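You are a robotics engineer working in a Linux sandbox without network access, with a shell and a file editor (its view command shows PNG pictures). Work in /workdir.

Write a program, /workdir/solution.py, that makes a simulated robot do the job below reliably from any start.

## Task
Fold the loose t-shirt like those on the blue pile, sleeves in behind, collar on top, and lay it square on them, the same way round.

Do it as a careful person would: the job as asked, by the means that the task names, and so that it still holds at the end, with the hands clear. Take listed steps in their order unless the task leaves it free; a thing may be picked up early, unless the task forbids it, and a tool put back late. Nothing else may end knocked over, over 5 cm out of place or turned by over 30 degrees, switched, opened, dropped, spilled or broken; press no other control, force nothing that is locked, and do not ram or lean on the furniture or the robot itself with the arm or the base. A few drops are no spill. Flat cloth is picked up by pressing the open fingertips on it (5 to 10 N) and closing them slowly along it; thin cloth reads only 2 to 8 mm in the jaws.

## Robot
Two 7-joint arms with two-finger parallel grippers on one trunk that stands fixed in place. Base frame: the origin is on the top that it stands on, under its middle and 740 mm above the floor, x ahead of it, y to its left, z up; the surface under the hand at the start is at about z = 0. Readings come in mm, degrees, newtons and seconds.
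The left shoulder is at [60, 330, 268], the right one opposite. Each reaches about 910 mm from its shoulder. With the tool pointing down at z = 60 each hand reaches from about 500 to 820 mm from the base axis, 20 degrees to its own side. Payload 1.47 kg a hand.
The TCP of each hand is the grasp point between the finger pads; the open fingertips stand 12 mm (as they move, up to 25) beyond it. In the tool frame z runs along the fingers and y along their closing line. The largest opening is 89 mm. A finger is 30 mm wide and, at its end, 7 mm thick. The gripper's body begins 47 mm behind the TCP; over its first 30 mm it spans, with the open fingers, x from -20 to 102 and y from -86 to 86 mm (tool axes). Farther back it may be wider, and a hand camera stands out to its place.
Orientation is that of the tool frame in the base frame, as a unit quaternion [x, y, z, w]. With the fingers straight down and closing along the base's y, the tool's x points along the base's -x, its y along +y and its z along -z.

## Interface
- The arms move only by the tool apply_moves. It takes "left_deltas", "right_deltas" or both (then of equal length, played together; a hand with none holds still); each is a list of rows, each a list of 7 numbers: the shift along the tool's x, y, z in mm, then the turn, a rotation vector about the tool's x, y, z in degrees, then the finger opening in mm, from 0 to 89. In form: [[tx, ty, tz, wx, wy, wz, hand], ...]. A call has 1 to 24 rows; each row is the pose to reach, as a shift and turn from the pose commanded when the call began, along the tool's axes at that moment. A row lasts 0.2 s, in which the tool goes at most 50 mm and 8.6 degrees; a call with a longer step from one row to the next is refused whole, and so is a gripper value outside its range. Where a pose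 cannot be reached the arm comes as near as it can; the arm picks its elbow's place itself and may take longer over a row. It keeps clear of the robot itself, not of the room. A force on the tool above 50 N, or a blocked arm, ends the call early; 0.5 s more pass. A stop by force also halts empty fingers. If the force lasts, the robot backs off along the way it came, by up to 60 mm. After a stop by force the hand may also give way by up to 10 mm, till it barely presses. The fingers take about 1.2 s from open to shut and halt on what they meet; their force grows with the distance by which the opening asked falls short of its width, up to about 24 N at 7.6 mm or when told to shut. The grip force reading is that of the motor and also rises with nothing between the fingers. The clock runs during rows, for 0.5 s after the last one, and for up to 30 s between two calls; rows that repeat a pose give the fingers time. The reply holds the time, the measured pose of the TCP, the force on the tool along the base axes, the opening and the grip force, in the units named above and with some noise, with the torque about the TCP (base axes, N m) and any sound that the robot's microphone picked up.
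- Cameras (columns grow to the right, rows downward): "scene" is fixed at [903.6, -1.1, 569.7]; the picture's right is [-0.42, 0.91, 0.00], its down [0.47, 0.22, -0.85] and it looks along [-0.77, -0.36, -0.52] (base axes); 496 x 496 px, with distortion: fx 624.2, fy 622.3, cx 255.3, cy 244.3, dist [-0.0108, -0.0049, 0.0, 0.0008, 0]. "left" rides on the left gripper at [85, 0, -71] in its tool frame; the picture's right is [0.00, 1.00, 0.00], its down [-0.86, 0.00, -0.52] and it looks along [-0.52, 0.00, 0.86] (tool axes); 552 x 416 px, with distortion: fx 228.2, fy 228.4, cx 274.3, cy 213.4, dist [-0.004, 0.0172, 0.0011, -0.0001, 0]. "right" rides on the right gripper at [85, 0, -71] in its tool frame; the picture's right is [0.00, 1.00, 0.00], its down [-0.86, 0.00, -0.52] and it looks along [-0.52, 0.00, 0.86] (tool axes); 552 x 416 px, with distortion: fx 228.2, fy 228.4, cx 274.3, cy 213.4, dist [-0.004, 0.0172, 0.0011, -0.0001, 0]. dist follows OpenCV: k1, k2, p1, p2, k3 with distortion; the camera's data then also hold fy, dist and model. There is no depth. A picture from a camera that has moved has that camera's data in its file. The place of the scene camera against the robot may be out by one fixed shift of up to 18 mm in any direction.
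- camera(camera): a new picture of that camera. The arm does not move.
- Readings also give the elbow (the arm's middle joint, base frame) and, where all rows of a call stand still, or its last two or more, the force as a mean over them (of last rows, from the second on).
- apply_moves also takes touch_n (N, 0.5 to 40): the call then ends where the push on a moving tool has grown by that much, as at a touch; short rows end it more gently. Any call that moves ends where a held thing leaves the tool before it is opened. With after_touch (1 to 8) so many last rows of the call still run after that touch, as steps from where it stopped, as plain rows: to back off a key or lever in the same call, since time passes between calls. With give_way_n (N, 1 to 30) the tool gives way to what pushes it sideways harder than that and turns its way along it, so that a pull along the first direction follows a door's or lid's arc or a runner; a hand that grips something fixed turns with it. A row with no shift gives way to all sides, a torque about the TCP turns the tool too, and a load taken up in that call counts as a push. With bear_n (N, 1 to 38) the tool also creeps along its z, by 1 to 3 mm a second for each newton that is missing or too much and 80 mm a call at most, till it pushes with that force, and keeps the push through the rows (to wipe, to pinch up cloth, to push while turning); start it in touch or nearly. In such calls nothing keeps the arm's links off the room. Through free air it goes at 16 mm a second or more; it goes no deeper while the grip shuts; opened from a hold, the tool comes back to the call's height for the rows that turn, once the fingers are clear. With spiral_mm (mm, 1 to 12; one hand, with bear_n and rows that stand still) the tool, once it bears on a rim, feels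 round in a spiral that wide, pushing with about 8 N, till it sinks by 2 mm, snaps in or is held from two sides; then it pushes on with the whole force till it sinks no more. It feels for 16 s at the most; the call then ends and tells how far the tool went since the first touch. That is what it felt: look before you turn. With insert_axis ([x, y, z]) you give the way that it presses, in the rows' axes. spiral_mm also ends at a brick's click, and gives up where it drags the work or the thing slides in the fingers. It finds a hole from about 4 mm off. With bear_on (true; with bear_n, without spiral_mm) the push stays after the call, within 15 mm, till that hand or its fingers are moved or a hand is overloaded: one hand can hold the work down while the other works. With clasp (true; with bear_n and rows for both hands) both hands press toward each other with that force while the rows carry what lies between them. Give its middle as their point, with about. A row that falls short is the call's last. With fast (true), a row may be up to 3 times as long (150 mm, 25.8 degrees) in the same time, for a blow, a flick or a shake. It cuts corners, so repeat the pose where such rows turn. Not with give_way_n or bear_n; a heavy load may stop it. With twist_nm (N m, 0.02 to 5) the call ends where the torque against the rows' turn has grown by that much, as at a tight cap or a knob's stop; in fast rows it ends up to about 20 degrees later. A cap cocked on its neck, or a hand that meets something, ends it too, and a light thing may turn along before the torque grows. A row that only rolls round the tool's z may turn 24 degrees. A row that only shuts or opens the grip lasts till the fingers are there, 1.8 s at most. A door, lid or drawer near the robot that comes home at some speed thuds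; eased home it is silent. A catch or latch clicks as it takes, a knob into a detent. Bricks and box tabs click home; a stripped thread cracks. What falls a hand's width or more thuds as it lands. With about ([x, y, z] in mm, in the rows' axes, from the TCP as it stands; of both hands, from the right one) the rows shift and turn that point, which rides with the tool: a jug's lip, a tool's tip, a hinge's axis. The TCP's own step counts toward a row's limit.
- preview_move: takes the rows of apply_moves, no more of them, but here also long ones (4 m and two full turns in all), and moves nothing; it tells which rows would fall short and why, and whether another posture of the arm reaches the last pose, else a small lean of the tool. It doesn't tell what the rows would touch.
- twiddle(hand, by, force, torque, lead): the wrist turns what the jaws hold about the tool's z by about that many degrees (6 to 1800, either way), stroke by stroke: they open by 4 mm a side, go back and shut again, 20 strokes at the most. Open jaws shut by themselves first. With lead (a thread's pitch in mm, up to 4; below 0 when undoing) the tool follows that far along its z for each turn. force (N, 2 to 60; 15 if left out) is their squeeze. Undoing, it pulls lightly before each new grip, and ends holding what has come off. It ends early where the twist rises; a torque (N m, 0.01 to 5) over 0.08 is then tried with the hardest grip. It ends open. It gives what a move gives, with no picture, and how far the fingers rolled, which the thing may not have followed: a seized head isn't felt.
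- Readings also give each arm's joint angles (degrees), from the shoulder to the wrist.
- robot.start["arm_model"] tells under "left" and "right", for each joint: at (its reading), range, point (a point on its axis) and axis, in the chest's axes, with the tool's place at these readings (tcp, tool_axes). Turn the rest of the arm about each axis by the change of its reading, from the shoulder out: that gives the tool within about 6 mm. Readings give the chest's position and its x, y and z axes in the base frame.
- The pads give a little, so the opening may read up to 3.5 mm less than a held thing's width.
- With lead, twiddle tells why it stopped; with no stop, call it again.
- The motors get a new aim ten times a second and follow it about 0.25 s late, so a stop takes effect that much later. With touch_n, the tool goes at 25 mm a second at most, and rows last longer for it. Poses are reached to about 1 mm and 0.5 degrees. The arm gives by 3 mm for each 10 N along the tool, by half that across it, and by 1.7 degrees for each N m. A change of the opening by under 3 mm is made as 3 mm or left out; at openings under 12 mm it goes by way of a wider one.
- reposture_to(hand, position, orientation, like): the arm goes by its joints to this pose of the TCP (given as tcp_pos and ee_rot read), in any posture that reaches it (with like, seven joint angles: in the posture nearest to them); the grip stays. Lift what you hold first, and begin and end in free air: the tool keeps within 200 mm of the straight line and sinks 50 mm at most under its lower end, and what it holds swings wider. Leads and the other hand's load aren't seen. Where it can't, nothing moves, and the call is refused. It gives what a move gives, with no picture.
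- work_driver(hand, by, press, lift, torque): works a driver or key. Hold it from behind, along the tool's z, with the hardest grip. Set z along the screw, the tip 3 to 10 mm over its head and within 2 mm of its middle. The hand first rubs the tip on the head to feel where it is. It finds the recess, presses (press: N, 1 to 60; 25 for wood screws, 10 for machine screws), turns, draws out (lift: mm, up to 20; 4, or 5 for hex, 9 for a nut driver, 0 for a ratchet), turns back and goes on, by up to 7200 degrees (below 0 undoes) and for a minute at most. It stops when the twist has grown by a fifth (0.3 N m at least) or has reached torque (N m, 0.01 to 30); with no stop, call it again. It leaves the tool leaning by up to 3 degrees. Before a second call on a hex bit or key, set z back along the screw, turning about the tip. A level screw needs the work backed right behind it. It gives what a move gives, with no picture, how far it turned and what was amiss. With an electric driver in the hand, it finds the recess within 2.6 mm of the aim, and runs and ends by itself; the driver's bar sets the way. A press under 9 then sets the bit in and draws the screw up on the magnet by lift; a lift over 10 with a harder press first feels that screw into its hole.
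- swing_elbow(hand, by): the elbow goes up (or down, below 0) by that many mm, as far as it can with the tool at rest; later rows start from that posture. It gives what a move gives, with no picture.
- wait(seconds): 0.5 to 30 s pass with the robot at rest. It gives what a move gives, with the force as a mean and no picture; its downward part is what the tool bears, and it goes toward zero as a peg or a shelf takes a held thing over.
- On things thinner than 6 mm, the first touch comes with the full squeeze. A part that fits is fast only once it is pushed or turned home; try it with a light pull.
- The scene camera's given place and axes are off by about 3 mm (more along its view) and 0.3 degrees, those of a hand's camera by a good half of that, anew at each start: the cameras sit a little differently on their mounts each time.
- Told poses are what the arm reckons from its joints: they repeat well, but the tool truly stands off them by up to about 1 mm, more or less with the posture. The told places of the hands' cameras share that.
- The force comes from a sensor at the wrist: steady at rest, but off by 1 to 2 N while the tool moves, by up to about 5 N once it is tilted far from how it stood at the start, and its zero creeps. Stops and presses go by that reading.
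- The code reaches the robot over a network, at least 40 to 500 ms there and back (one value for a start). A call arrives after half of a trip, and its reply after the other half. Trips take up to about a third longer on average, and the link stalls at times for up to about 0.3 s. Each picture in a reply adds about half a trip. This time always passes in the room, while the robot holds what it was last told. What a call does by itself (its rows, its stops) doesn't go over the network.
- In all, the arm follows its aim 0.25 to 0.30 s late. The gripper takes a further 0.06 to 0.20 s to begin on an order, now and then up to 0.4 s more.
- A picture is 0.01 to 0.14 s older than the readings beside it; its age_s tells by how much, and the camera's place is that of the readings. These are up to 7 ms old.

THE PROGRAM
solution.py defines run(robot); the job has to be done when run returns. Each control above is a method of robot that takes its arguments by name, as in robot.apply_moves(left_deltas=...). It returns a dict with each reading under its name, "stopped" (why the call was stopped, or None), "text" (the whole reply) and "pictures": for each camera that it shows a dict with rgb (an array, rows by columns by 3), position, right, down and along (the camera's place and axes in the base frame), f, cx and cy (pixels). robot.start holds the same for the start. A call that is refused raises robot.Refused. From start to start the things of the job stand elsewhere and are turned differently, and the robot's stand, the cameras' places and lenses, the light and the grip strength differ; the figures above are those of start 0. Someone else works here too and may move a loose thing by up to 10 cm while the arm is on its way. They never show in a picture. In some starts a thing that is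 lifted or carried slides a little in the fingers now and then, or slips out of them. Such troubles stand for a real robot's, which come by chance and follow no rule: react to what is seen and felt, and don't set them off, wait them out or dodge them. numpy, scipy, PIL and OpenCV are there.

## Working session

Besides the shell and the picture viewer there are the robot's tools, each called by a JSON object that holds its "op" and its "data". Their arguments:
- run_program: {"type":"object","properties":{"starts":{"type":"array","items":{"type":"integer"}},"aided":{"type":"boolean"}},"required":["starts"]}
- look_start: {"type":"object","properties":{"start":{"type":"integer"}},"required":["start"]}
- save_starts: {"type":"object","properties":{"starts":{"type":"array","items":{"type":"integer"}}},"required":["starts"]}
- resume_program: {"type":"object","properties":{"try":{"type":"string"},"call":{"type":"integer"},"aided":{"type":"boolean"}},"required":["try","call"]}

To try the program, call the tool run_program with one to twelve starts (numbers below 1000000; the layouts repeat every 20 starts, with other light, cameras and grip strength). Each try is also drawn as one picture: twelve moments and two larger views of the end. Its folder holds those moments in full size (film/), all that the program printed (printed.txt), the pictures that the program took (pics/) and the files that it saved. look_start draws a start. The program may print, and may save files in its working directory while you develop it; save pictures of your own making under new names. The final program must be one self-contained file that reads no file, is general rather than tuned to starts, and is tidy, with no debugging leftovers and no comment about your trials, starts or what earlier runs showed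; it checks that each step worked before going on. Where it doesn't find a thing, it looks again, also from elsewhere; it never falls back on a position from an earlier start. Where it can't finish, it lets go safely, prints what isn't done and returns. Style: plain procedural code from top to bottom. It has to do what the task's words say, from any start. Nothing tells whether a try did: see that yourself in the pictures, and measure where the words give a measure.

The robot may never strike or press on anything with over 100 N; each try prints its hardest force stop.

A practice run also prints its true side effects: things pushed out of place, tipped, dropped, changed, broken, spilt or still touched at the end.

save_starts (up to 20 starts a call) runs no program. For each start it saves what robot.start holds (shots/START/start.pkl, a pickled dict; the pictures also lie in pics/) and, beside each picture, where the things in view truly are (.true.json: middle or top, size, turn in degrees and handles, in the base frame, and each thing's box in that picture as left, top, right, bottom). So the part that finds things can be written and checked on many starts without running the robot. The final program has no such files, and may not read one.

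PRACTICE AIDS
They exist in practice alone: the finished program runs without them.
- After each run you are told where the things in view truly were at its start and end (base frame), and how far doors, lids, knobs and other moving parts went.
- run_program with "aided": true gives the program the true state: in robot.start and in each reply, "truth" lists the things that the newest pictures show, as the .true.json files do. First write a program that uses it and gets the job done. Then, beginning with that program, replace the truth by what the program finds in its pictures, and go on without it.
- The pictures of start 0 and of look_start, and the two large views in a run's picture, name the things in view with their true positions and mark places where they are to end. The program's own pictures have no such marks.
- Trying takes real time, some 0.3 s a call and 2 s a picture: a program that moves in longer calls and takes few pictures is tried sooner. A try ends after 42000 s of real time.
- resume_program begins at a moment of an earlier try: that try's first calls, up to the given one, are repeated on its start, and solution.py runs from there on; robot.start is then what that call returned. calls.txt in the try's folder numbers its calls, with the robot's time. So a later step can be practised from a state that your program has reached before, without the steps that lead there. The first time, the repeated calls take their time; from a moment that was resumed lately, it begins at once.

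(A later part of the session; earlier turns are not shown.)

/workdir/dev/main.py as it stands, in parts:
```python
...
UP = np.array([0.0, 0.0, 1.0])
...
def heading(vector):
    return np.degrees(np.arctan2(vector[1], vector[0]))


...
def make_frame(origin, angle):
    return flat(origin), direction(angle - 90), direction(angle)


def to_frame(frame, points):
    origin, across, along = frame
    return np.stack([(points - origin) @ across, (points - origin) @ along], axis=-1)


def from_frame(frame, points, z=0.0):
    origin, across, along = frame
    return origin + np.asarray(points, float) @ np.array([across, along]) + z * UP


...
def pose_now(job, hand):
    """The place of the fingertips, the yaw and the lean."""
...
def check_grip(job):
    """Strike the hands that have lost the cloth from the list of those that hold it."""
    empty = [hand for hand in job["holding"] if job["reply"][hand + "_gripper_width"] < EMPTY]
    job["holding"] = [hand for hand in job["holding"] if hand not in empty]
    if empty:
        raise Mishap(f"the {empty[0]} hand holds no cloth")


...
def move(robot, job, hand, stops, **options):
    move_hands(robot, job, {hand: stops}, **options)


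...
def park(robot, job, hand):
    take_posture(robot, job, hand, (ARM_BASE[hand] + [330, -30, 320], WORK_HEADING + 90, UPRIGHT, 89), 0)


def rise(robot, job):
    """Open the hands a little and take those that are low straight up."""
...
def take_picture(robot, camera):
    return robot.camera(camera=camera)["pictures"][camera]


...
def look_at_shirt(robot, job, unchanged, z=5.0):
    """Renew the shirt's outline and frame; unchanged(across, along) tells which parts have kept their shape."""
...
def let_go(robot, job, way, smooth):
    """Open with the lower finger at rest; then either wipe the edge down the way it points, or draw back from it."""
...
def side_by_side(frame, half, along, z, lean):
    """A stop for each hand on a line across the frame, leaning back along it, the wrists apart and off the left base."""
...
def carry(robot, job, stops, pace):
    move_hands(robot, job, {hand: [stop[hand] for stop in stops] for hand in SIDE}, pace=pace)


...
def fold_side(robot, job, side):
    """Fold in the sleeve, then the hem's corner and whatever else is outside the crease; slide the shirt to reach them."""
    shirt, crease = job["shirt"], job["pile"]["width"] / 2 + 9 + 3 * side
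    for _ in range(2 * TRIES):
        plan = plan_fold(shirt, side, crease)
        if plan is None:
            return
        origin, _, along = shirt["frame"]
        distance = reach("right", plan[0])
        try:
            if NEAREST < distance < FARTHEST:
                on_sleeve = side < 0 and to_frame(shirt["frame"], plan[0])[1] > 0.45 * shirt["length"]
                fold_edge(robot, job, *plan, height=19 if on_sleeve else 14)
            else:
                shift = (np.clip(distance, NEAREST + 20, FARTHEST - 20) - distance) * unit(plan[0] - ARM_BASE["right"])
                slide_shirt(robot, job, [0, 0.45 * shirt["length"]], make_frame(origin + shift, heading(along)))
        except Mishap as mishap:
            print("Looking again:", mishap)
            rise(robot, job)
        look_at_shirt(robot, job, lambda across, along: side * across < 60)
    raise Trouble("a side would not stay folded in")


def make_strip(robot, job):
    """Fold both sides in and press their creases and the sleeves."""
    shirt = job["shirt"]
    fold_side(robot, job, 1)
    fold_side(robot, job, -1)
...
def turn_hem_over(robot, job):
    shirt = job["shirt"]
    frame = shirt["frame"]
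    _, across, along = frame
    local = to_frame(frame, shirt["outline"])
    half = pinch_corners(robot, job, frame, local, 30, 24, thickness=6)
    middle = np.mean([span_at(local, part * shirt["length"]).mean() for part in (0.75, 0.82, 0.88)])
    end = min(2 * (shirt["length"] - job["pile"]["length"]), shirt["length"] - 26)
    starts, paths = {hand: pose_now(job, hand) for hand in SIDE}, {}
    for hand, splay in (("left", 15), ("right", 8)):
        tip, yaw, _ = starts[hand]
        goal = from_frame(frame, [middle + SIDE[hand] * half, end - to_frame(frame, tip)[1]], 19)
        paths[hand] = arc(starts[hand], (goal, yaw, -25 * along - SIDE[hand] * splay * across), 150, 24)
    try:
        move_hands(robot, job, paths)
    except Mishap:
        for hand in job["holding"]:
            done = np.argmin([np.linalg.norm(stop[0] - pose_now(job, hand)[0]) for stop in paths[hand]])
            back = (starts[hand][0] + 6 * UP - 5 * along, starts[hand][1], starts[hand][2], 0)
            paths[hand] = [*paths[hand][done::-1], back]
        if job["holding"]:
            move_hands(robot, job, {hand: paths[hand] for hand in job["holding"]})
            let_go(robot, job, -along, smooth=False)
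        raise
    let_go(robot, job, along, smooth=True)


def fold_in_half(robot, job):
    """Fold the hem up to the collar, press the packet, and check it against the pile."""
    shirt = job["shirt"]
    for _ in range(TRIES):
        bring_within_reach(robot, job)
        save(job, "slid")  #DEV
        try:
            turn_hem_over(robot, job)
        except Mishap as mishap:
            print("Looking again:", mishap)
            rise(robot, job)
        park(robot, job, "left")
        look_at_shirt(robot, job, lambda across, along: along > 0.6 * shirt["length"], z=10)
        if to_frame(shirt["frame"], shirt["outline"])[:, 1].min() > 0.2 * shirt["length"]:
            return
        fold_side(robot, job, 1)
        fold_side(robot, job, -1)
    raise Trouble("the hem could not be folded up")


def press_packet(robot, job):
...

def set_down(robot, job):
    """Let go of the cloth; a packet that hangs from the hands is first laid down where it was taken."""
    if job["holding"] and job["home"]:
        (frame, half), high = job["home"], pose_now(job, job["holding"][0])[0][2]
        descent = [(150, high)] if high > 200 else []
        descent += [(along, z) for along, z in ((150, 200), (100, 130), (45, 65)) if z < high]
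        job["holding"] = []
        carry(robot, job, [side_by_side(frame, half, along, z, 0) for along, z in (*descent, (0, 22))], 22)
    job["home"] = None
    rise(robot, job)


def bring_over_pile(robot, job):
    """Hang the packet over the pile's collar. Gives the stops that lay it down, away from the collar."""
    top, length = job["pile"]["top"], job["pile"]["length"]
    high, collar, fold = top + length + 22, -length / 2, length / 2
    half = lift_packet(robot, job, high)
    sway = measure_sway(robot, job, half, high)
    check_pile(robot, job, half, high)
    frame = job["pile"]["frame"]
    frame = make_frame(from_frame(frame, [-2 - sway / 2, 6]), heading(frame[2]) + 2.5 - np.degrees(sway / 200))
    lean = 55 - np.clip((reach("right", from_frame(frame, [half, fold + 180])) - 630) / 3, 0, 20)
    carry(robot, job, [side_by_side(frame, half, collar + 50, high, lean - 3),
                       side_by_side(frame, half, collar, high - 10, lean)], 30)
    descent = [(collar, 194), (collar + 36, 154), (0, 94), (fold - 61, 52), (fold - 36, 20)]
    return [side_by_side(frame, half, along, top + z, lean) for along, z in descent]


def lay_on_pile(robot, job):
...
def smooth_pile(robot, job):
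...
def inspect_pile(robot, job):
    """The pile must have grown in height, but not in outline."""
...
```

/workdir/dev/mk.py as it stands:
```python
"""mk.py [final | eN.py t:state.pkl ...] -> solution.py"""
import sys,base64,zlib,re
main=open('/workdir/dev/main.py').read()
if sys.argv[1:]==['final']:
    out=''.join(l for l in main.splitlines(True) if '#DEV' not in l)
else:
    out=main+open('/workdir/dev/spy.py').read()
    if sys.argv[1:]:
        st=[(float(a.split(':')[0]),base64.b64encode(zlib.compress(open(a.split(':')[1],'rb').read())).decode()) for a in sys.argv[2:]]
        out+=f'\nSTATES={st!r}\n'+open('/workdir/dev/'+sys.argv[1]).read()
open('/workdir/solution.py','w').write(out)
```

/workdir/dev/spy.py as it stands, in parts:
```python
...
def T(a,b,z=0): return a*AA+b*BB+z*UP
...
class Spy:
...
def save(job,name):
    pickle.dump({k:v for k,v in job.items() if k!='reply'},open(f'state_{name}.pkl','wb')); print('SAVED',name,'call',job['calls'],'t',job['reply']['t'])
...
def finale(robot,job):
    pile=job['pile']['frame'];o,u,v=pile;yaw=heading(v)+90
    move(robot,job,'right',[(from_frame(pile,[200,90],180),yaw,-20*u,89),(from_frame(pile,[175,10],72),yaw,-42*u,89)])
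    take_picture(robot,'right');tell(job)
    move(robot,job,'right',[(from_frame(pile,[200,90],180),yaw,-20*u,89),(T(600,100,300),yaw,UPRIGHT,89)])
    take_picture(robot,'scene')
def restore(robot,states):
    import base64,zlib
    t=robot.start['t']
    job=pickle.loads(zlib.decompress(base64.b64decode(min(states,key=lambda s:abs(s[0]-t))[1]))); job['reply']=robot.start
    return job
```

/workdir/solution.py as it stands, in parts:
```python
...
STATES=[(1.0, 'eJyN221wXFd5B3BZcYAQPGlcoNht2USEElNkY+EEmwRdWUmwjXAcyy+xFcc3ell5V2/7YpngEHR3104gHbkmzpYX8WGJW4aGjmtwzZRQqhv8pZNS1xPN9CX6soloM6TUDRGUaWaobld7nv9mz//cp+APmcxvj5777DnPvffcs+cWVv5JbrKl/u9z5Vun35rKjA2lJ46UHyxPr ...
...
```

{"op": "resume_program", "data": {"try": "024_start47", "call": 102}}

```text
start 47: the program ran to its end; ended at 297 s after 30 calls; force stops 0; side effects: none; picture: runs/045_start47/film.png
truly, at the start (base frame, mm): blue t-shirt middle [501.0, -401.0, 2.0], its own corners (two of the hem, then the upper outer ends) [[466.0, -684.0, 2.0], [221.0, -459.0, 2.0], [393.0, -146.0, 3.0], [764.0, -488.0, 3.0]], the middle of its top edge [638.0, -252.0, 2.0], 100% lying open; folded blue t-shirt middle [169.0, -75.0, 31.0], turned 143.0 degrees; folded blue t-shirt middle [159.0, -84.0, 10.0], turned 140.0 degrees
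truly, at the end (base frame, mm): blue t-shirt middle [540.0, -201.0, 22.0], its own corners (two of the hem, then the upper outer ends) [[612.0, -166.0, 14.0], [616.0, -99.0, -26.0], [596.0, -209.0, 20.0], [537.0, -165.0, 27.0]], the middle of its top edge [594.0, -184.0, 2.0], 21% lying open
,160,14.5) Fz=2.4 w=7.5 gf=24.7 q=[3, 31, -7, 108, 24, 65, 26] eb=-51  
109 pinch_corners t=251.6 l (419,223,131.1) Fz=-0.5 w=40.5 gf=0.1 q=[32, 33, 24, 86, -14, 64, 13] eb=302  
110 pinch         t=253.2 l (437,140,57.9) Fz=0.0 w=40.5 gf=0.2 q=[50, 47, 18, 74, -27, 67, 29] eb=240  
  edge offset 4.5 bare 0
112 pinch         t=255.6 l (438,139,19.4) Fz=0.1 w=40.5 gf=0.1 q=[50, 50, 17, 75, -28, 62, 30] eb=238  
113 pinch         t=257.6 l (439,139,4.8) Fz=2.2 w=40.5 gf=0.5 q=[50, 52, 16, 75, -28, 61, 31] eb=237 stopped in row 6 (left hand): the force on the tool changed by as much 
114 pinch         t=265.0 l (440,156,6.6) Fz=6.8 w=7.2 gf=6.7 q=[48, 51, 16, 76, -28, 61, 29] eb=245  
115 lift_packet   t=268.7 l (438,194,266.7) Fz=-0.4 w=6.3 gf=4.6 q=[31, 28, 28, 74, -10, 74, 12] eb=295  
115 lift_packet   t=268.7 r (567,192,271.5) Fz=-1.3 w=7.5 gf=24.6 q=[10, 14, -9, 87, 10, 94, 46] eb=-95  
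116 drop          t=270.3 l (438,194,267.0) Fz=-0.1 w=24.3 gf=0.1 q=[31, 28, 28, 75, -10, 73, 12] eb=296  
117 drop          t=271.5 l (438,193,267.0) Fz=0.1 w=0.0 gf=22.5 q=[31, 28, 28, 74, -10, 74, 13] eb=294  
Looking again: the left hand holds no cloth
119 set_down      t=277.0 l (438,159,22.2) Fz=-0.3 w=0.0 gf=22.7 q=[39, 42, 20, 92, -21, 43, 23] eb=281  
119 set_down      t=277.0 r (566,158,22.0) Fz=0.0 w=7.5 gf=24.4 q=[8, 22, -8, 120, 19, 52, 32] eb=-69  
120 rise          t=279.2 l (438,158,129.3) Fz=0.1 w=32.1 gf=0.1 q=[36, 34, 25, 88, -18, 56, 21] eb=284  
121 rise          t=281.4 r (566,158,130.6) Fz=-0.2 w=31.5 gf=0.0 q=[8, 11, -9, 115, 14, 66, 37] eb=-110  
122 take_posture  t=283.4 l (344,241,169.7) Fz=0.3 w=88.8 gf=0.0 q=[23, 10, 28, 113, -7, 52, 8] eb=291  
123 take_posture  t=285.5 l (64,488,320.1) Fz=0.2 w=88.8 gf=0.2 q=[7, -28, -1, 124, -1, 84, -39] eb=219  
124 take_posture  t=287.2 r (549,176,170.0) Fz=-0.3 w=88.8 gf=0.0 q=[10, 9, -8, 111, 14, 72, 42] eb=-117  
125 take_posture  t=290.5 r (503,230,394.3) Fz=0.5 w=88.8 gf=0.1 q=[-2, -8, 14, 97, 8, 81, -34] eb=-175  
poor look 14.187240176198793 True
127 take_posture  t=292.3 r (507,230,394.8) Fz=0.5 w=88.8 gf=0.1 q=[-2, -7, 14, 96, 8, 81, -34] eb=-173  
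poor look 15.766847083239876 True
129 take_posture  t=294.2 r (549,280,394.7) Fz=0.0 w=88.8 gf=0.0 q=[-1, 6, 14, 81, 5, 83, -32] eb=-124  
poor look 14.57221271017938 True
131 take_posture  t=296.2 r (447,280,395.2) Fz=0.3 w=88.8 gf=0.1 q=[3, -4, 18, 93, 6, 80, -24] eb=-159  
poor look 14.088998794842954 True
Stopped the shirt is no longer recognised
```

```bash
cd /workdir; python3 dev/w.py 045_47:S-1 045_47:zR-1 045_47:R-1 cols=3; ls runs/045_start47/film
```

```text
00_0s.png
01_22s.png
02_44s.png
03_64s.png
04_90s.png
05_114s.png
06_132s.png
07_160s.png
08_194s.png
09_231s.png
10_265s.png
11_297s.png
```

View /workdir/dev/v.png

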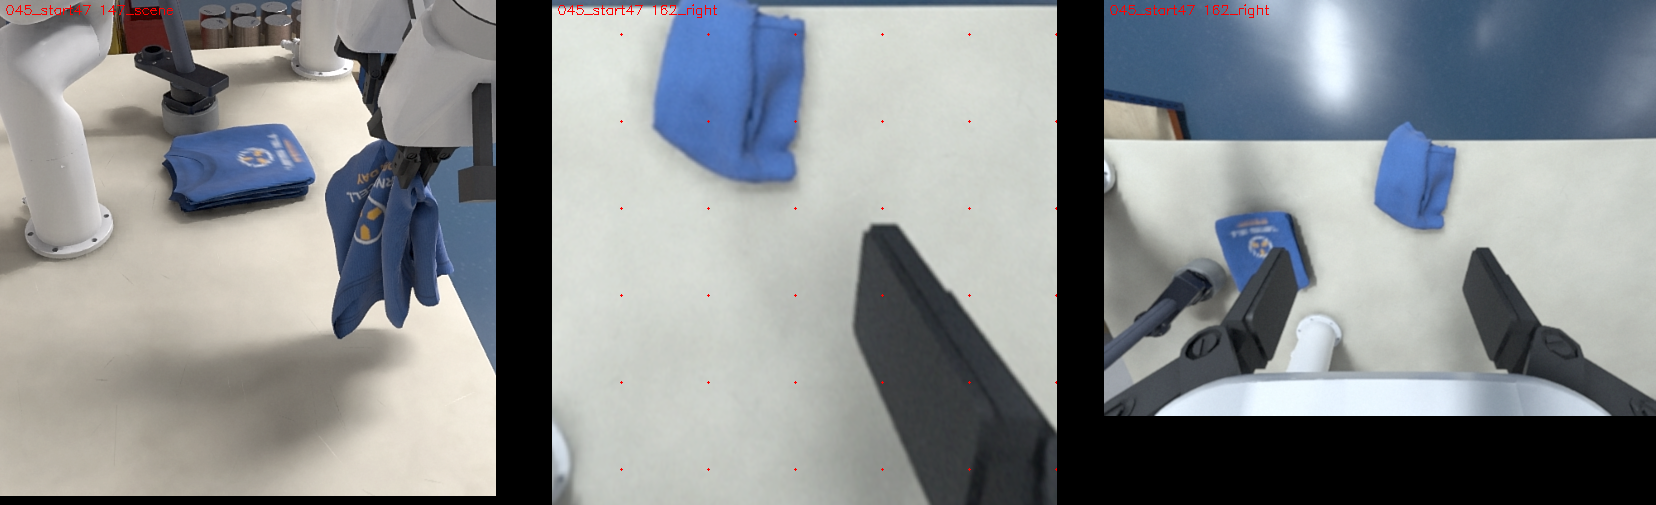

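```bash
cd /workdir; python3 - <<'E'
s=open('dev/main.py').read()
old=s[s.index('def set_down'):s.index('def bring_over_pile')]
new='''def set_down(robot, job):
    """Let go of the cloth; a packet that hangs from the hands is first laid down, clear of the table's edge."""
    if job["holding"] and job["home"]:
        (frame, half), high = job["home"], pose_now(job, job["holding"][0])[0][2]
        descent = [(95, high)] if high > 200 else []
        descent += [(along, z) for along, z in ((95, 200), (45, 130), (-10, 65)) if z < high]
        job["holding"] = []
        carry(robot, job, [side_by_side(frame, half, along, z, 0) for along, z in (*descent, (-55, 22))], 22)
    job["home"] = None
    rise(robot, job)


'''
s=s.replace(old,new)
open('dev/main.py','w').write(s)
E
cat > dev/e21.py <<'E'
def stale(thing,shift,turn):
    old=thing['frame'];new=make_frame(old[0]+shift,heading(old[2])+turn)
    thing.update(frame=new,outline=from_frame(new,to_frame(old,thing['outline'])))
def run(robot):
    job=restore(robot,STATES);robot=Spy(robot,job)
    stale(job['pile'],T(60,70),12)
    stale(job['shirt'],T(-50,-40),-8)
    try:
        lay_on_pile(robot,job);smooth_pile(robot,job);inspect_pile(robot,job)
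    except (Trouble,Mishap) as t:
        print('Stopped',t);set_down(robot,job)
E
python3 dev/mk.py e21.py 1:runs/024_start47/state_press_packet.pkl
```

```text
(no output)
```

{"op": "resume_program", "data": {"try": "024_start47", "call": 102}}

```text
start 47: the program ran to its end; ended at 338 s after 50 calls; force stops 0; side effects: none; picture: runs/046_start47/film.png
truly, at the start (base frame, mm): blue t-shirt middle [501.0, -401.0, 2.0], its own corners (two of the hem, then the upper outer ends) [[466.0, -684.0, 2.0], [221.0, -459.0, 2.0], [393.0, -146.0, 3.0], [764.0, -488.0, 3.0]], the middle of its top edge [638.0, -252.0, 2.0], 100% lying open; folded blue t-shirt middle [169.0, -75.0, 31.0], turned 143.0 degrees; folded blue t-shirt middle [159.0, -84.0, 10.0], turned 140.0 degrees
truly, at the end (base frame, mm): blue t-shirt middle [182.0, -70.0, 53.0], its own corners (two of the hem, then the upper outer ends) [[168.0, -149.0, 44.0], [82.0, -104.0, 46.0], [173.0, -141.0, 51.0], [121.0, -87.0, 55.0]], the middle of its top edge [115.0, -167.0, 43.0], 29% lying open; folded blue t-shirt middle [169.0, -75.0, 31.0], turned 143.0 degrees; folded blue t-shirt middle [159.0, -84.0, 10.0], turned 140.0 degrees
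ring_over_pi t=293.8 l (126,-39,261.1) Fz=-0.8 w=6.9 gf=8.3 q=[47, -36, 27, 154, 86, 48, -18] eb=257  
132 bring_over_pi t=293.8 r (253,-16,261.8) Fz=-3.3 w=7.2 gf=24.5 q=[35, -6, 9, 124, 6, 119, 78] eb=-168  
133 lay_on_pile   t=299.0 l (94,141,51.6) Fz=-0.1 w=6.9 gf=8.9 q=[28, -4, 8, 165, 81, 57, -71] eb=279  
133 lay_on_pile   t=299.0 r (218,163,52.9) Fz=0.7 w=7.5 gf=25.0 q=[40, 45, 8, 90, 6, 104, 82] eb=52  
134 let_go        t=302.0 r (228,198,161.8) Fz=-1.7 w=29.7 gf=0.0 q=[36, 15, 9, 106, 10, 90, 76] eb=-67  
134 let_go        t=302.0 l (86,173,163.8) Fz=-0.5 w=30.0 gf=0.0 q=[24, -48, 20, 164, 48, 64, -18] eb=195  
135 take_posture  t=304.0 r (530,21,320.5) Fz=-0.3 w=29.7 gf=0.0 q=[-5, -28, 0, 124, 0, 84, 40] eb=-251  
136 take_posture  t=305.7 r (530,22,319.8) Fz=-0.2 w=88.8 gf=0.0 q=[-5, -29, 0, 125, 0, 84, 40] eb=-252  
137 press         t=307.6 l (224,156,92.6) Fz=-0.1 w=44.1 gf=0.1 q=[5, 4, 56, 134, -4, 44, 27] eb=274  
138 press         t=309.8 l (163,149,91.8) Fz=-0.3 w=44.1 gf=0.0 q=[10, -14, 56, 145, 16, 44, 16] eb=218  
139 press         t=312.0 l (102,140,91.6) Fz=0.0 w=44.1 gf=0.1 q=[20, -28, 52, 154, 30, 48, 10] eb=191  
140 press         t=314.7 l (110,75,93.0) Fz=0.1 w=44.1 gf=0.1 q=[17, -21, 62, 147, 26, 47, 21] eb=196  
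141 press         t=316.9 l (172,83,92.9) Fz=-0.1 w=44.1 gf=0.1 q=[-1, -5, 74, 138, 7, 44, 30] eb=233  
142 press         t=319.2 l (234,93,93.8) Fz=0.3 w=44.1 gf=0.1 q=[5, 16, 65, 127, -20, 48, 46] eb=306  
143 press         t=321.4 l (241,33,95.0) Fz=0.2 w=44.1 gf=0.0 q=[19, 24, 59, 119, -27, 52, 57] eb=297  
144 press         t=323.6 l (180,24,96.5) Fz=0.0 w=44.1 gf=0.0 q=[10, 13, 70, 130, -17, 46, 55] eb=283  
145 press         t=325.9 l (118,15,95.9) Fz=-0.6 w=44.1 gf=0.0 q=[9, -12, 76, 139, 17, 45, 35] eb=206  
146 press         t=327.7 l (119,16,96.5) Fz=-0.2 w=44.1 gf=0.0 q=[8, -13, 76, 139, 18, 45, 35] eb=203  
147 take_posture  t=329.3 l (105,133,169.7) Fz=-0.2 w=88.8 gf=0.1 q=[24, -35, 42, 146, 26, 64, 12] eb=193  
148 take_posture  t=332.1 l (64,488,319.9) Fz=-0.4 w=88.8 gf=0.0 q=[6, -28, 0, 124, 0, 84, -39] eb=217  
149 take_posture  t=335.5 r (149,235,290.3) Fz=-0.4 w=88.8 gf=0.1 q=[72, 11, -2, 89, -12, 100, 115] eb=-94  
151 take_posture  t=337.5 r (148,120,289.8) Fz=-0.8 w=88.8 gf=0.0 q=[67, -10, 8, 112, -10, 98, 120] eb=-192  
## packet (181.5,70.7) hd=50.9 183x230 fill=0.90 top=61.0 edge=45.2,328.1 true pile (172.5,66.5) hd=53.0
Done: the shirt lies folded on the pile, at most 13 mm over its edges.
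```

```bash
cd /workdir; grep -nE "^##|Looking|edge offset|poor" runs/046_start47/printed.txt | cut -c1-160
cat > dev/e22.py <<'E'
def run(robot):
    global move_hands
    job=restore(robot,STATES);robot=Spy(robot,job)
    real=move_hands
    def faulty(robot,job,paths,pace=44.0,**o):
        global move_hands
        if len(job['holding'])==2 and len(paths['left'])==24:
            move_hands=real
            real(robot,job,{h:p[:9] for h,p in paths.items()})
            tip,yaw,lean=pose_now(job,'left');held=job['holding'];job['holding']=[]
            move(robot,job,'left',[(tip,yaw,lean,25)]*2);move(robot,job,'left',[(tip,yaw,lean,0)]*2)
            job['holding']=held;take_picture(robot,'scene');check_grip(job)
        real(robot,job,paths,pace,**o)
    move_hands=faulty
    try:
        fold_in_half(robot,job);press_packet(robot,job)
        lay_on_pile(robot,job);smooth_pile(robot,job);inspect_pile(robot,job)
    except (Trouble,Mishap) as t:
        print('Stopped',t);set_down(robot,job)
E
python3 dev/mk.py e22.py 1:runs/024_start47/state_slid.pkl
```

```text
1:## packet (496.2,180.3) hd=36.7 187x208 fill=0.98 top=None edge=45.2,328.1 true pile (172.5,66.5) hd=53.0
4:  edge offset -30.0 bare 2181
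5:Looking again: the shirt has moved
10:poor look 0.5395354250582407 False
12:## o=(502,-95) hd=45.0 fit=0.2 v=215..422 top=28.0 215:-75/17 265:-92/91 315:-94/93 365:-95/96 415:-87/92
13:## packet (501.9,223.7) hd=44.6 187x208 fill=0.98 top=None edge=45.2,328.1 true pile (172.5,66.5) hd=53.0
16:  edge offset 3.0 bare 0
23:  edge offset 1.5 bare 58
29:## sway 92 1.06388848803266
32:## packet (172.5,79.7) hd=52.8 176x224 fill=0.93 top=32.0 edge=45.2,328.1 true pile (172.5,66.5) hd=53.0
35:## packet (172.3,74.3) hd=53.4 176x221 fill=0.93 top=32.0 edge=45.2,328.1 true pile (172.5,66.5) hd=53.0
58:## packet (181.5,70.7) hd=50.9 183x230 fill=0.90 top=61.0 edge=45.2,328.1 true pile (172.5,66.5) hd=53.0
```

{"op": "resume_program", "data": {"try": "024_start47", "call": 73}}

```text
start 47: the program ran to its end; ended at 308 s after 75 calls; force stops 0; side effects: none; picture: runs/047_start47/film.png
truly, at the start (base frame, mm): blue t-shirt middle [501.0, -401.0, 2.0], its own corners (two of the hem, then the upper outer ends) [[466.0, -684.0, 2.0], [221.0, -459.0, 2.0], [393.0, -146.0, 3.0], [764.0, -488.0, 3.0]], the middle of its top edge [638.0, -252.0, 2.0], 100% lying open; folded blue t-shirt middle [169.0, -75.0, 31.0], turned 143.0 degrees; folded blue t-shirt middle [159.0, -84.0, 10.0], turned 140.0 degrees
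truly, at the end (base frame, mm): blue t-shirt middle [450.0, -256.0, 8.0], its own corners (two of the hem, then the upper outer ends) [[332.0, -441.0, 28.0], [372.0, -256.0, 17.0], [560.0, -210.0, 21.0], [489.0, -143.0, 10.0]], the middle of its top edge [585.0, -122.0, 2.0], 48% lying open
:-84/94 215:-88/92 265:-89/90 315:-90/92 365:-93/92 415:-87/87
site 487.90367901871775 -98.99494936611664 43.0
SAVED slid call 131 t 273.8
132 take_posture  t=277.2 r (563,17,159.9) Fz=-0.3 w=88.5 gf=0.0 q=[-13, -20, 3, 144, 1, 55, 37] eb=-215  
133 pinch         t=279.0 r (560,-66,51.4) Fz=-0.1 w=32.1 gf=0.2 q=[-18, -14, -4, 160, -1, 34, 27] eb=-204  
  edge offset 2.5 bare 0
135 pinch         t=280.6 r (560,-68,10.9) Fz=0.0 w=32.1 gf=0.0 q=[-17, -6, -4, 162, -1, 24, 26] eb=-183  
136 pinch         t=282.1 r (560,-68,4.0) Fz=2.1 w=32.1 gf=0.2 q=[-17, -4, -4, 162, 0, 22, 25] eb=-180 stopped in row 4 (right hand): the force on the tool changed by as muc 
137 pinch         t=289.1 r (562,-54,3.8) Fz=6.8 w=6.9 gf=7.3 q=[-16, -3, -3, 160, -2, 22, 30] eb=-175  
138 pinch_corners t=293.6 r (561,-54,9.2) Fz=1.3 w=6.3 gf=6.1 q=[-20, 13, -6, 137, 13, 55, 12] eb=-147  left hand out of reach, approached as far as the arm can: row 15 (row 15: the arm is stretched; short by 13.0 mm and 0.0 degrees)
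138 pinch_corners t=293.6 l (480,51,143.9) Fz=-0.2 w=39.6 gf=0.0 q=[60, 69, 23, 20, -21, 93, 20] eb=182  left hand out of reach, approached as far as the arm can: row 15 (row 15: the arm is stretched; short by 13.0 mm and 0.0 degrees)
139 pinch         t=295.4 l (480,50,142.2) Fz=-0.4 w=32.4 gf=0.1 q=[59, 68, 23, 21, -21, 92, 20] eb=184  left hand out of reach, approached as far as the arm can: row 1 (row 1: the arm is stretched; short by 38.0 mm and 0.0 degrees)
  edge offset -7.0 bare 0
141 pinch         t=296.9 l (480,47,138.7) Fz=-0.2 w=32.4 gf=0.0 q=[60, 69, 23, 21, -21, 92, 21] eb=183  left hand out of reach, approached as far as the arm can: row 1 (row 1: the arm is stretched; short by 19.0 mm and 0.0 degrees)
Looking again: the left hand does not reach the edge
142 rise          t=299.0 r (561,-54,129.5) Fz=-0.3 w=32.4 gf=0.0 q=[-20, -2, -7, 132, 9, 75, 16] eb=-179  
143 take_posture  t=300.8 l (376,158,169.7) Fz=-0.1 w=88.8 gf=0.1 q=[30, 26, 33, 93, -15, 66, 19] eb=291  
144 take_posture  t=303.1 l (64,488,319.9) Fz=-0.2 w=88.8 gf=0.0 q=[6, -29, 0, 125, 0, 84, -40] eb=216  
145 take_posture  t=304.8 r (543,17,170.0) Fz=-0.6 w=88.5 gf=0.1 q=[-15, -3, -2, 126, 13, 80, 25] eb=-175  
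146 take_posture  t=307.0 r (489,228,394.8) Fz=0.1 w=88.5 gf=0.0 q=[-4, -10, 16, 99, 9, 81, -33] eb=-180  
## o=(484,-97) hd=42.7 fit=0.3 v=10..427 top=24.0 15:54/64 65:-1/97 115:-77/98 165:-83/95 215:-88/92 265:-88/90 315:-90/92 365:-92/92 415:-87/87
Stopped the hem could not be folded up
```

```bash
cd /workdir; grep -nE "^##|Looking|poor" runs/047_start47/printed.txt | cut -c1-170; python3 dev/w.py 047_47:S0 047_47:zR-1 cols=2; ls runs/047_start47/pics | grep png | tail -22 | tr '\n' ' '
```

```text
22:Looking again: the left hand holds no cloth
27:## o=(485,-97) hd=42.8 fit=0.5 v=-7..427 top=24.0 15:45/96 65:1/94 115:-76/95 165:-83/93 215:-87/92 265:-89/90 315:-91/92 365:-93/92 415:-87/88
41:Looking again: the left hand does not reach the edge
47:## o=(483,-97) hd=42.6 fit=0.4 v=0..427 top=24.0 15:44/85 65:-0/96 115:-76/97 165:-82/95 215:-87/93 265:-88/90 315:-90/92 365:-93/91 415:-86/87
61:Looking again: the left hand does not reach the edge
67:## o=(486,-97) hd=43.0 fit=0.4 v=12..427 top=24.0 15:46/64 65:-3/98 115:-78/97 165:-84/94 215:-88/92 265:-89/90 315:-90/92 365:-93/92 415:-87/87
81:Looking again: the left hand does not reach the edge
87:## o=(484,-97) hd=42.7 fit=0.3 v=10..427 top=24.0 15:54/64 65:-1/97 115:-77/98 165:-83/95 215:-88/92 265:-88/90 315:-90/92 365:-92/92 415:-87/87
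094_scene.png 097_right.png 104_left.png 112_scene.png 120_right.png 121_scene.png 124_right.png 131_left.png 139_right.png 140_scene.png 143_right.png 150_left.png 158_right.png 159_scene.png 162_right.png 169_left.png 177_right.png 178_scene.png 
```

View /workdir/dev/v.png

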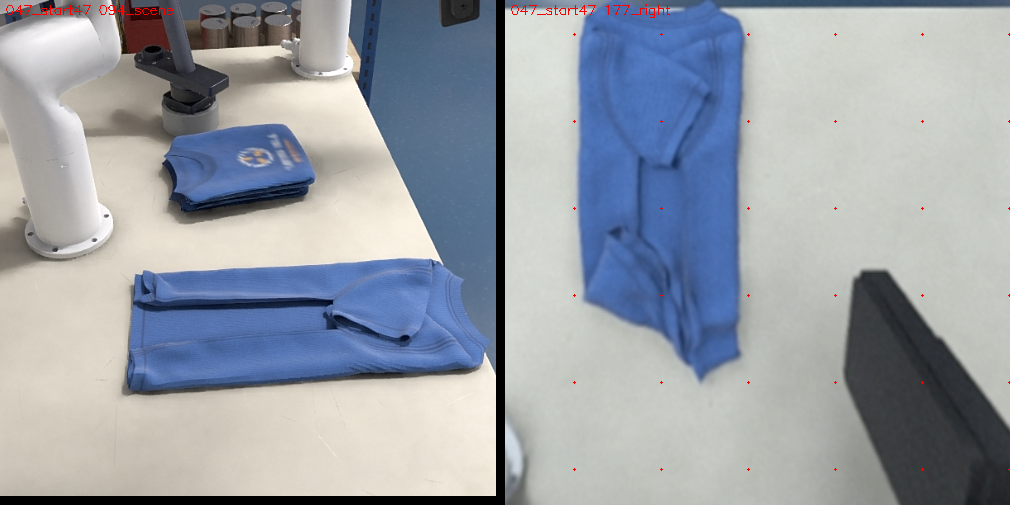

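```bash
cd /workdir; python3 - <<'E'
s=open('dev/main.py').read()
old=s[s.index('''    except Mishap:
        for hand in job["holding"]:
            done ='''):s.index('def fold_in_half')]
new='''    except Mishap as mishap:
        if len(job["holding"]) != 1:
            raise
        print("Going on with one hand:", mishap)
        hand = job["holding"][0]
        done = np.argmin([np.linalg.norm(stop[0] - pose_now(job, hand)[0]) for stop in paths[hand]])
        move(robot, job, hand, paths[hand][done:])
    let_go(robot, job, along, smooth=True)


'''
s=s.replace(old,new)
open('dev/main.py','w').write(s)
E
cat > dev/e23.tpl <<'E'
def run(robot):
    global move_hands
    job=restore(robot,STATES);robot=Spy(robot,job)
    real=move_hands
    def faulty(robot,job,paths,pace=44.0,**o):
        global move_hands
        if len(job['holding'])==2 and len(paths['left'])==24:
            move_hands=real
            real(robot,job,{h:p[:ROW] for h,p in paths.items()})
            tip,yaw,lean=pose_now(job,HAND);held=job['holding'];job['holding']=[]
            move(robot,job,HAND,[(tip,yaw,lean,25)]*2);move(robot,job,HAND,[(tip+20*UP,yaw,lean,25),(tip+20*UP,yaw,lean,0),(tip+20*UP,yaw,lean,0)])
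            job['holding']=held;check_grip(job)
        real(robot,job,paths,pace,**o)
    move_hands=faulty
    turn_hem_over(robot,job)
    park(robot, job, "left")
    look_at_shirt(robot, job, lambda across, along: along > 0.6 * job['shirt']["length"], z=10)
    save(job,'half')
E
(echo "ROW,HAND=9,'left'"; cat dev/e23.tpl) > dev/e23.py; python3 dev/mk.py e23.py 1:runs/024_start47/state_slid.pkl
```

```text
(no output)
```

{"op": "resume_program", "data": {"try": "024_start47", "call": 73}}

```text
start 47: the program ran to its end; ended at 218 s after 23 calls; force stops 0; side effects: none; picture: runs/048_start47/film.png
truly, at the start (base frame, mm): blue t-shirt middle [501.0, -401.0, 2.0], its own corners (two of the hem, then the upper outer ends) [[466.0, -684.0, 2.0], [221.0, -459.0, 2.0], [393.0, -146.0, 3.0], [764.0, -488.0, 3.0]], the middle of its top edge [638.0, -252.0, 2.0], 100% lying open; folded blue t-shirt middle [169.0, -75.0, 31.0], turned 143.0 degrees; folded blue t-shirt middle [159.0, -84.0, 10.0], turned 140.0 degrees
truly, at the end (base frame, mm): blue t-shirt middle [504.0, -213.0, 13.0], its own corners (two of the hem, then the upper outer ends) [[607.0, -162.0, 11.0], [449.0, -210.0, 9.0], [571.0, -202.0, 10.0], [490.0, -140.0, 10.0]], the middle of its top edge [584.0, -112.0, 2.0], 29% lying open
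b=-217  
 75 faulty        t=166.2 r (555,-80,51.1) Fz=0.1 w=32.1 gf=0.1 q=[-21, -16, -3, 162, -2, 34, 25] eb=-206  
  edge offset 4.5 bare 0
 77 faulty        t=167.8 r (555,-85,10.6) Fz=-0.1 w=32.1 gf=0.1 q=[-21, -7, -4, 164, -1, 24, 23] eb=-188  
 78 faulty        t=169.3 r (556,-85,4.0) Fz=2.6 w=32.1 gf=0.7 q=[-21, -6, -4, 164, -1, 22, 24] eb=-184 stopped in row 4 (right hand): the force on the tool changed by as muc 
 79 faulty        t=176.3 r (558,-70,3.6) Fz=7.1 w=6.0 gf=6.5 q=[-20, -4, -2, 163, -1, 21, 26] eb=-180  
 80 faulty        t=179.9 r (556,-70,11.5) Fz=2.6 w=3.9 gf=28.5 q=[-23, 13, -5, 136, 12, 58, 10] eb=-152  
 80 faulty        t=179.9 l (400,9,129.3) Fz=0.3 w=39.6 gf=0.0 q=[49, 44, 32, 72, -23, 70, 34] eb=233  
 81 faulty        t=182.1 l (418,-75,52.1) Fz=-0.5 w=31.5 gf=0.1 q=[62, 62, 28, 51, -26, 72, 37] eb=170  
  edge offset 8.0 bare 0
 83 faulty        t=184.5 l (416,-83,9.8) Fz=0.1 w=31.5 gf=0.1 q=[63, 66, 27, 50, -26, 69, 38] eb=162  
 84 faulty        t=186.1 l (418,-84,5.1) Fz=1.9 w=31.5 gf=0.0 q=[64, 67, 27, 49, -26, 68, 38] eb=161 stopped in row 4 (left hand): the force on the tool changed by as much 
 85 faulty        t=193.1 l (418,-71,4.3) Fz=7.2 w=6.0 gf=4.4 q=[62, 64, 27, 54, -27, 66, 38] eb=173  
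 86 faulty        t=195.9 l (422,58,143.3) Fz=-0.1 w=3.6 gf=27.6 q=[35, 37, 36, 86, -16, 56, 24] eb=282  
 86 faulty        t=195.9 r (560,52,152.7) Fz=-0.7 w=3.9 gf=28.0 q=[-11, 4, 3, 119, 6, 78, 37] eb=-147  
 87 faulty        t=197.5 l (422,58,143.4) Fz=-0.1 w=24.9 gf=0.0 q=[35, 37, 36, 86, -16, 56, 24] eb=281  
 88 faulty        t=199.3 l (421,58,163.5) Fz=0.1 w=0.0 gf=22.8 q=[35, 35, 36, 84, -15, 58, 24] eb=281  
Going on with one hand: the left hand holds no cloth
 89 turn_hem_over t=204.6 r (569,288,17.1) Fz=-0.2 w=3.9 gf=27.5 q=[-7, 65, 45, 59, -40, 96, 80] eb=11  
 90 let_go        t=208.4 r (572,328,77.5) Fz=0.0 w=30.0 gf=0.1 q=[-28, 52, 58, 87, -38, 69, 82] eb=-77  
 91 take_posture  t=210.8 l (63,488,320.4) Fz=0.0 w=0.0 gf=22.4 q=[7, -28, -1, 124, -1, 84, -39] eb=219  
 92 take_posture  t=212.3 l (64,488,319.4) Fz=0.3 w=88.5 gf=0.2 q=[7, -28, -1, 125, 0, 84, -39] eb=219  
 93 take_posture  t=213.7 r (552,302,170.2) Fz=0.0 w=88.8 gf=0.2 q=[-36, 41, 66, 90, -31, 75, 82] eb=-110  
 94 take_posture  t=217.0 r (488,229,395.1) Fz=0.4 w=88.8 gf=0.0 q=[-7, -10, 19, 99, 10, 81, -34] eb=-178  
## o=(502,-97) hd=45.4 fit=1.9 v=197..424 top=24.0 215:-84/63 265:-87/96 315:-92/93 365:-97/96 415:-93/86
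SAVED half call 96 t 217.0
```

```bash
cd /workdir; (echo "ROW,HAND=3,'left'"; cat dev/e23.tpl) > dev/e23.py; python3 dev/mk.py e23.py 1:runs/024_start47/state_slid.pkl
```

```text
(no output)
```

{"op": "resume_program", "data": {"try": "024_start47", "call": 73}}

```text
start 47: the program ran to its end; ended at 213 s after 23 calls; force stops 0; side effects: none; picture: runs/049_start47/film.png
truly, at the start (base frame, mm): blue t-shirt middle [501.0, -401.0, 2.0], its own corners (two of the hem, then the upper outer ends) [[466.0, -684.0, 2.0], [221.0, -459.0, 2.0], [393.0, -146.0, 3.0], [764.0, -488.0, 3.0]], the middle of its top edge [638.0, -252.0, 2.0], 100% lying open; folded blue t-shirt middle [169.0, -75.0, 31.0], turned 143.0 degrees; folded blue t-shirt middle [159.0, -84.0, 10.0], turned 140.0 degrees
truly, at the end (base frame, mm): blue t-shirt middle [494.0, -223.0, 13.0], its own corners (two of the hem, then the upper outer ends) [[595.0, -168.0, 7.0], [455.0, -338.0, 16.0], [563.0, -211.0, 11.0], [490.0, -142.0, 10.0]], the middle of its top edge [586.0, -122.0, 2.0], 32% lying open
  edge offset 4.5 bare 0
 77 faulty        t=167.8 r (555,-85,10.6) Fz=-0.1 w=32.1 gf=0.1 q=[-21, -7, -4, 164, -1, 24, 23] eb=-188  
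 78 faulty        t=169.3 r (556,-85,4.0) Fz=2.6 w=32.1 gf=0.7 q=[-21, -6, -4, 164, -1, 22, 24] eb=-184 stopped in row 4 (right hand): the force on the tool changed by as muc 
 79 faulty        t=176.3 r (558,-70,3.6) Fz=7.1 w=6.0 gf=6.5 q=[-20, -4, -2, 163, -1, 21, 26] eb=-180  
 80 faulty        t=179.9 r (556,-71,10.9) Fz=1.3 w=5.1 gf=4.8 q=[-23, 13, -5, 136, 12, 58, 10] eb=-151  
 80 faulty        t=179.9 l (401,9,128.9) Fz=0.2 w=39.6 gf=0.0 q=[49, 44, 32, 72, -23, 71, 34] eb=233  
 81 faulty        t=182.1 l (417,-74,52.5) Fz=-0.4 w=31.5 gf=0.1 q=[62, 62, 28, 52, -26, 72, 37] eb=171  
  edge offset 8.0 bare 0
 83 faulty        t=183.8 l (417,-83,11.2) Fz=0.1 w=31.5 gf=0.1 q=[64, 66, 27, 50, -27, 69, 38] eb=161  
 84 faulty        t=185.4 l (418,-83,5.3) Fz=1.1 w=31.5 gf=0.0 q=[64, 67, 27, 49, -26, 68, 38] eb=161 stopped in row 4 (left hand): the force on the tool changed by as much 
 85 faulty        t=188.7 l (419,-71,3.9) Fz=6.7 w=4.5 gf=27.9 q=[61, 65, 27, 54, -27, 66, 37] eb=172  
 86 faulty        t=190.0 l (418,-39,56.4) Fz=0.1 w=3.9 gf=28.0 q=[54, 54, 29, 67, -24, 63, 36] eb=209  
 86 faulty        t=190.0 r (557,-41,68.9) Fz=-0.6 w=5.1 gf=3.9 q=[-19, 6, -4, 134, 9, 66, 19] eb=-159  
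 87 faulty        t=192.4 l (418,-39,56.3) Fz=0.2 w=25.2 gf=0.1 q=[54, 54, 29, 67, -24, 62, 36] eb=209  
 88 faulty        t=194.6 l (418,-40,76.4) Fz=0.0 w=0.0 gf=21.4 q=[54, 52, 30, 66, -24, 65, 36] eb=209  
Going on with one hand: the left hand holds no cloth
 89 turn_hem_over t=199.2 r (569,256,81.2) Fz=-1.5 w=5.1 gf=3.7 q=[8, 42, 7, 75, -6, 87, 63] eb=-0  right hand out of reach, approached as far as the arm can: row 19 (row 19: the arm would meet the other arm; short by 7.0 mm and 0
 90 let_go        t=202.8 r (570,296,141.2) Fz=-0.2 w=30.3 gf=0.0 q=[1, 27, 11, 91, 5, 68, 57] eb=-54  
 91 take_posture  t=204.8 l (330,93,169.1) Fz=0.1 w=88.8 gf=0.1 q=[30, 19, 37, 104, -10, 59, 24] eb=279  
 92 take_posture  t=207.2 l (63,489,320.2) Fz=0.2 w=88.8 gf=0.0 q=[5, -28, 0, 124, 0, 84, -40] eb=216  
 93 take_posture  t=208.8 r (550,278,170.7) Fz=-0.1 w=88.8 gf=0.1 q=[1, 21, 11, 95, 6, 70, 57] eb=-74  
 94 take_posture  t=211.6 r (488,228,394.8) Fz=0.6 w=88.8 gf=0.1 q=[-2, -10, 15, 99, 9, 81, -33] eb=-180  
## o=(489,-97) hd=43.2 fit=0.9 v=172..426 top=24.0 215:-91/95 265:-92/96 315:-92/96 365:-94/93 415:-88/86
SAVED half call 96 t 211.6
```

```bash
cd /workdir; (echo "ROW,HAND=16,'left'"; cat dev/e23.tpl) > dev/e23.py; python3 dev/mk.py e23.py 1:runs/024_start47/state_slid.pkl
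```

```text
(no output)
```

{"op": "resume_program", "data": {"try": "024_start47", "call": 73}}

```text
start 47: the program ran to its end; ended at 217 s after 23 calls; force stops 0; side effects: none; picture: runs/050_start47/film.png
truly, at the start (base frame, mm): blue t-shirt middle [501.0, -401.0, 2.0], its own corners (two of the hem, then the upper outer ends) [[466.0, -684.0, 2.0], [221.0, -459.0, 2.0], [393.0, -146.0, 3.0], [764.0, -488.0, 3.0]], the middle of its top edge [638.0, -252.0, 2.0], 100% lying open; folded blue t-shirt middle [169.0, -75.0, 31.0], turned 143.0 degrees; folded blue t-shirt middle [159.0, -84.0, 10.0], turned 140.0 degrees
truly, at the end (base frame, mm): blue t-shirt middle [506.0, -207.0, 12.0], its own corners (two of the hem, then the upper outer ends) [[607.0, -164.0, 10.0], [546.0, -134.0, 8.0], [570.0, -204.0, 12.0], [491.0, -140.0, 9.0]], the middle of its top edge [585.0, -114.0, 2.0], 29% lying open
, 146, 2, 56, 35] eb=-217  
 75 faulty        t=166.2 r (555,-80,51.1) Fz=0.1 w=32.1 gf=0.1 q=[-21, -16, -3, 162, -2, 34, 25] eb=-206  
  edge offset 4.5 bare 0
 77 faulty        t=167.8 r (555,-85,10.6) Fz=-0.1 w=32.1 gf=0.1 q=[-21, -7, -4, 164, -1, 24, 23] eb=-188  
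 78 faulty        t=169.3 r (556,-85,4.0) Fz=2.6 w=32.1 gf=0.7 q=[-21, -6, -4, 164, -1, 22, 24] eb=-184 stopped in row 4 (right hand): the force on the tool changed by as muc 
 79 faulty        t=176.3 r (558,-70,3.6) Fz=7.1 w=6.0 gf=6.5 q=[-20, -4, -2, 163, -1, 21, 26] eb=-180  
 80 faulty        t=179.9 r (556,-70,11.5) Fz=2.6 w=3.9 gf=28.5 q=[-23, 13, -5, 136, 12, 58, 10] eb=-152  
 80 faulty        t=179.9 l (400,9,129.3) Fz=0.3 w=39.6 gf=0.0 q=[49, 44, 32, 72, -23, 70, 34] eb=233  
 81 faulty        t=182.1 l (418,-75,52.1) Fz=-0.5 w=31.5 gf=0.1 q=[62, 62, 28, 51, -26, 72, 37] eb=170  
  edge offset 8.0 bare 0
 83 faulty        t=184.5 l (416,-83,9.8) Fz=0.1 w=31.5 gf=0.1 q=[63, 66, 27, 50, -26, 69, 38] eb=162  
 84 faulty        t=186.1 l (418,-84,5.1) Fz=1.9 w=31.5 gf=0.0 q=[64, 67, 27, 49, -26, 68, 38] eb=161 stopped in row 4 (left hand): the force on the tool changed by as much 
 85 faulty        t=193.1 l (418,-71,4.3) Fz=7.2 w=6.0 gf=4.4 q=[62, 64, 27, 54, -27, 66, 38] eb=173  
 86 faulty        t=197.3 l (427,194,140.6) Fz=0.1 w=3.6 gf=27.6 q=[12, 32, 42, 98, -6, 47, 4] eb=348  
 86 faulty        t=197.3 r (565,184,146.1) Fz=-0.8 w=3.9 gf=28.0 q=[0, 24, 8, 94, -1, 84, 55] eb=-70  
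 87 faulty        t=199.0 l (427,193,140.6) Fz=0.0 w=24.9 gf=0.1 q=[12, 32, 42, 99, -6, 46, 4] eb=348  
 88 faulty        t=201.0 l (427,194,160.8) Fz=0.2 w=0.0 gf=22.1 q=[12, 31, 43, 96, -5, 50, 4] eb=346  
Going on with one hand: the left hand holds no cloth
 89 turn_hem_over t=203.8 r (569,287,19.2) Fz=-0.8 w=3.9 gf=28.1 q=[12, 56, 6, 61, -8, 89, 66] eb=42  
 90 let_go        t=207.4 r (571,327,79.1) Fz=-0.2 w=30.0 gf=0.1 q=[4, 35, 11, 89, 1, 60, 60] eb=-25  
 91 take_posture  t=209.6 l (64,488,320.2) Fz=0.5 w=0.0 gf=22.3 q=[5, -28, 0, 125, 0, 84, -40] eb=216  
 92 take_posture  t=211.2 l (64,488,320.0) Fz=0.0 w=85.5 gf=0.0 q=[6, -28, 0, 124, 0, 84, -40] eb=216  
 93 take_posture  t=212.6 r (550,302,169.6) Fz=0.0 w=88.8 gf=0.1 q=[2, 23, 14, 92, 2, 69, 61] eb=-64  
 94 take_posture  t=215.6 r (488,228,395.5) Fz=0.5 w=88.8 gf=0.0 q=[-5, -10, 18, 99, 10, 81, -33] eb=-180  
## o=(506,-96) hd=46.1 fit=1.3 v=205..424 top=24.0 215:-88/87 265:-90/94 315:-92/92 365:-94/95 415:-90/87
SAVED half call 96 t 215.6
```

```bash
cd /workdir; python3 dev/w.py 049_47:zR-1 048_47:zR-1 050_47:zR-1 cols=3
```

```text
(no output)
```

View /workdir/dev/v.png

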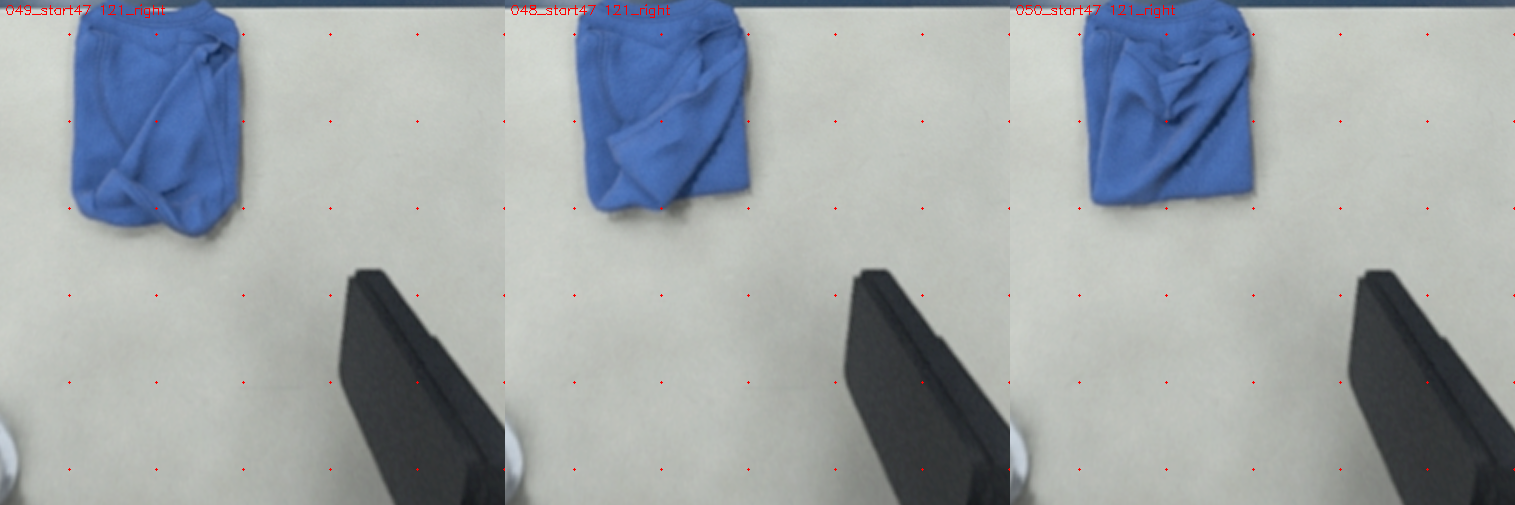

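```bash
cd /workdir; python3 - <<'E'
s=open('dev/main.py').read()
a=s.index('''    try:
        move_hands(robot, job, paths)
    except Mishap as mishap:
        if len(job["holding"]) != 1:
            raise
        print("Going on with one hand:", mishap)
        hand = job''')
old=s[a:s.index('def fold_in_half')]
new='''    onward = True
    try:
        move_hands(robot, job, paths)
    except Mishap as mishap:
        if len(job["holding"]) != 1:
            raise
        held = job["holding"][0]
        done = np.argmin([np.linalg.norm(stop[0] - pose_now(job, held)[0]) for stop in paths[held]])
        onward = done > 4    # a corner that is lost early falls back to where it lay
        print(f"Going {'on' if onward else 'back'} with one hand:", mishap)
        for hand, (tip, yaw, lean) in starts.items():
            rest = paths[hand][done:] if onward else [*paths[hand][done::-1], (tip + 6 * UP - 5 * along, yaw, lean, 0)]
            paths[hand] = [(place + (hand != held) * 45 * UP, *stance) for place, *stance in rest]
        move_hands(robot, job, paths)
    let_go(robot, job, along if onward else -along, smooth=onward)


'''
s=s.replace(old,new)
open('dev/main.py','w').write(s)
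t=open('dev/e23.tpl').read()
t=t[:t.index("    turn_hem_over(robot,job)")]+'''    try:
        fold_in_half(robot,job);press_packet(robot,job)
        lay_on_pile(robot,job);smooth_pile(robot,job);inspect_pile(robot,job);finale(robot,job)
    except (Trouble,Mishap) as t:
        print('Stopped',t);set_down(robot,job)
'''
open('dev/e24.tpl','w').write(t)
E
(echo "ROW,HAND=4,'left'"; cat dev/e24.tpl) > dev/e24.py; python3 dev/mk.py e24.py 1:runs/024_start47/state_slid.pkl
```

```text
(no output)
```

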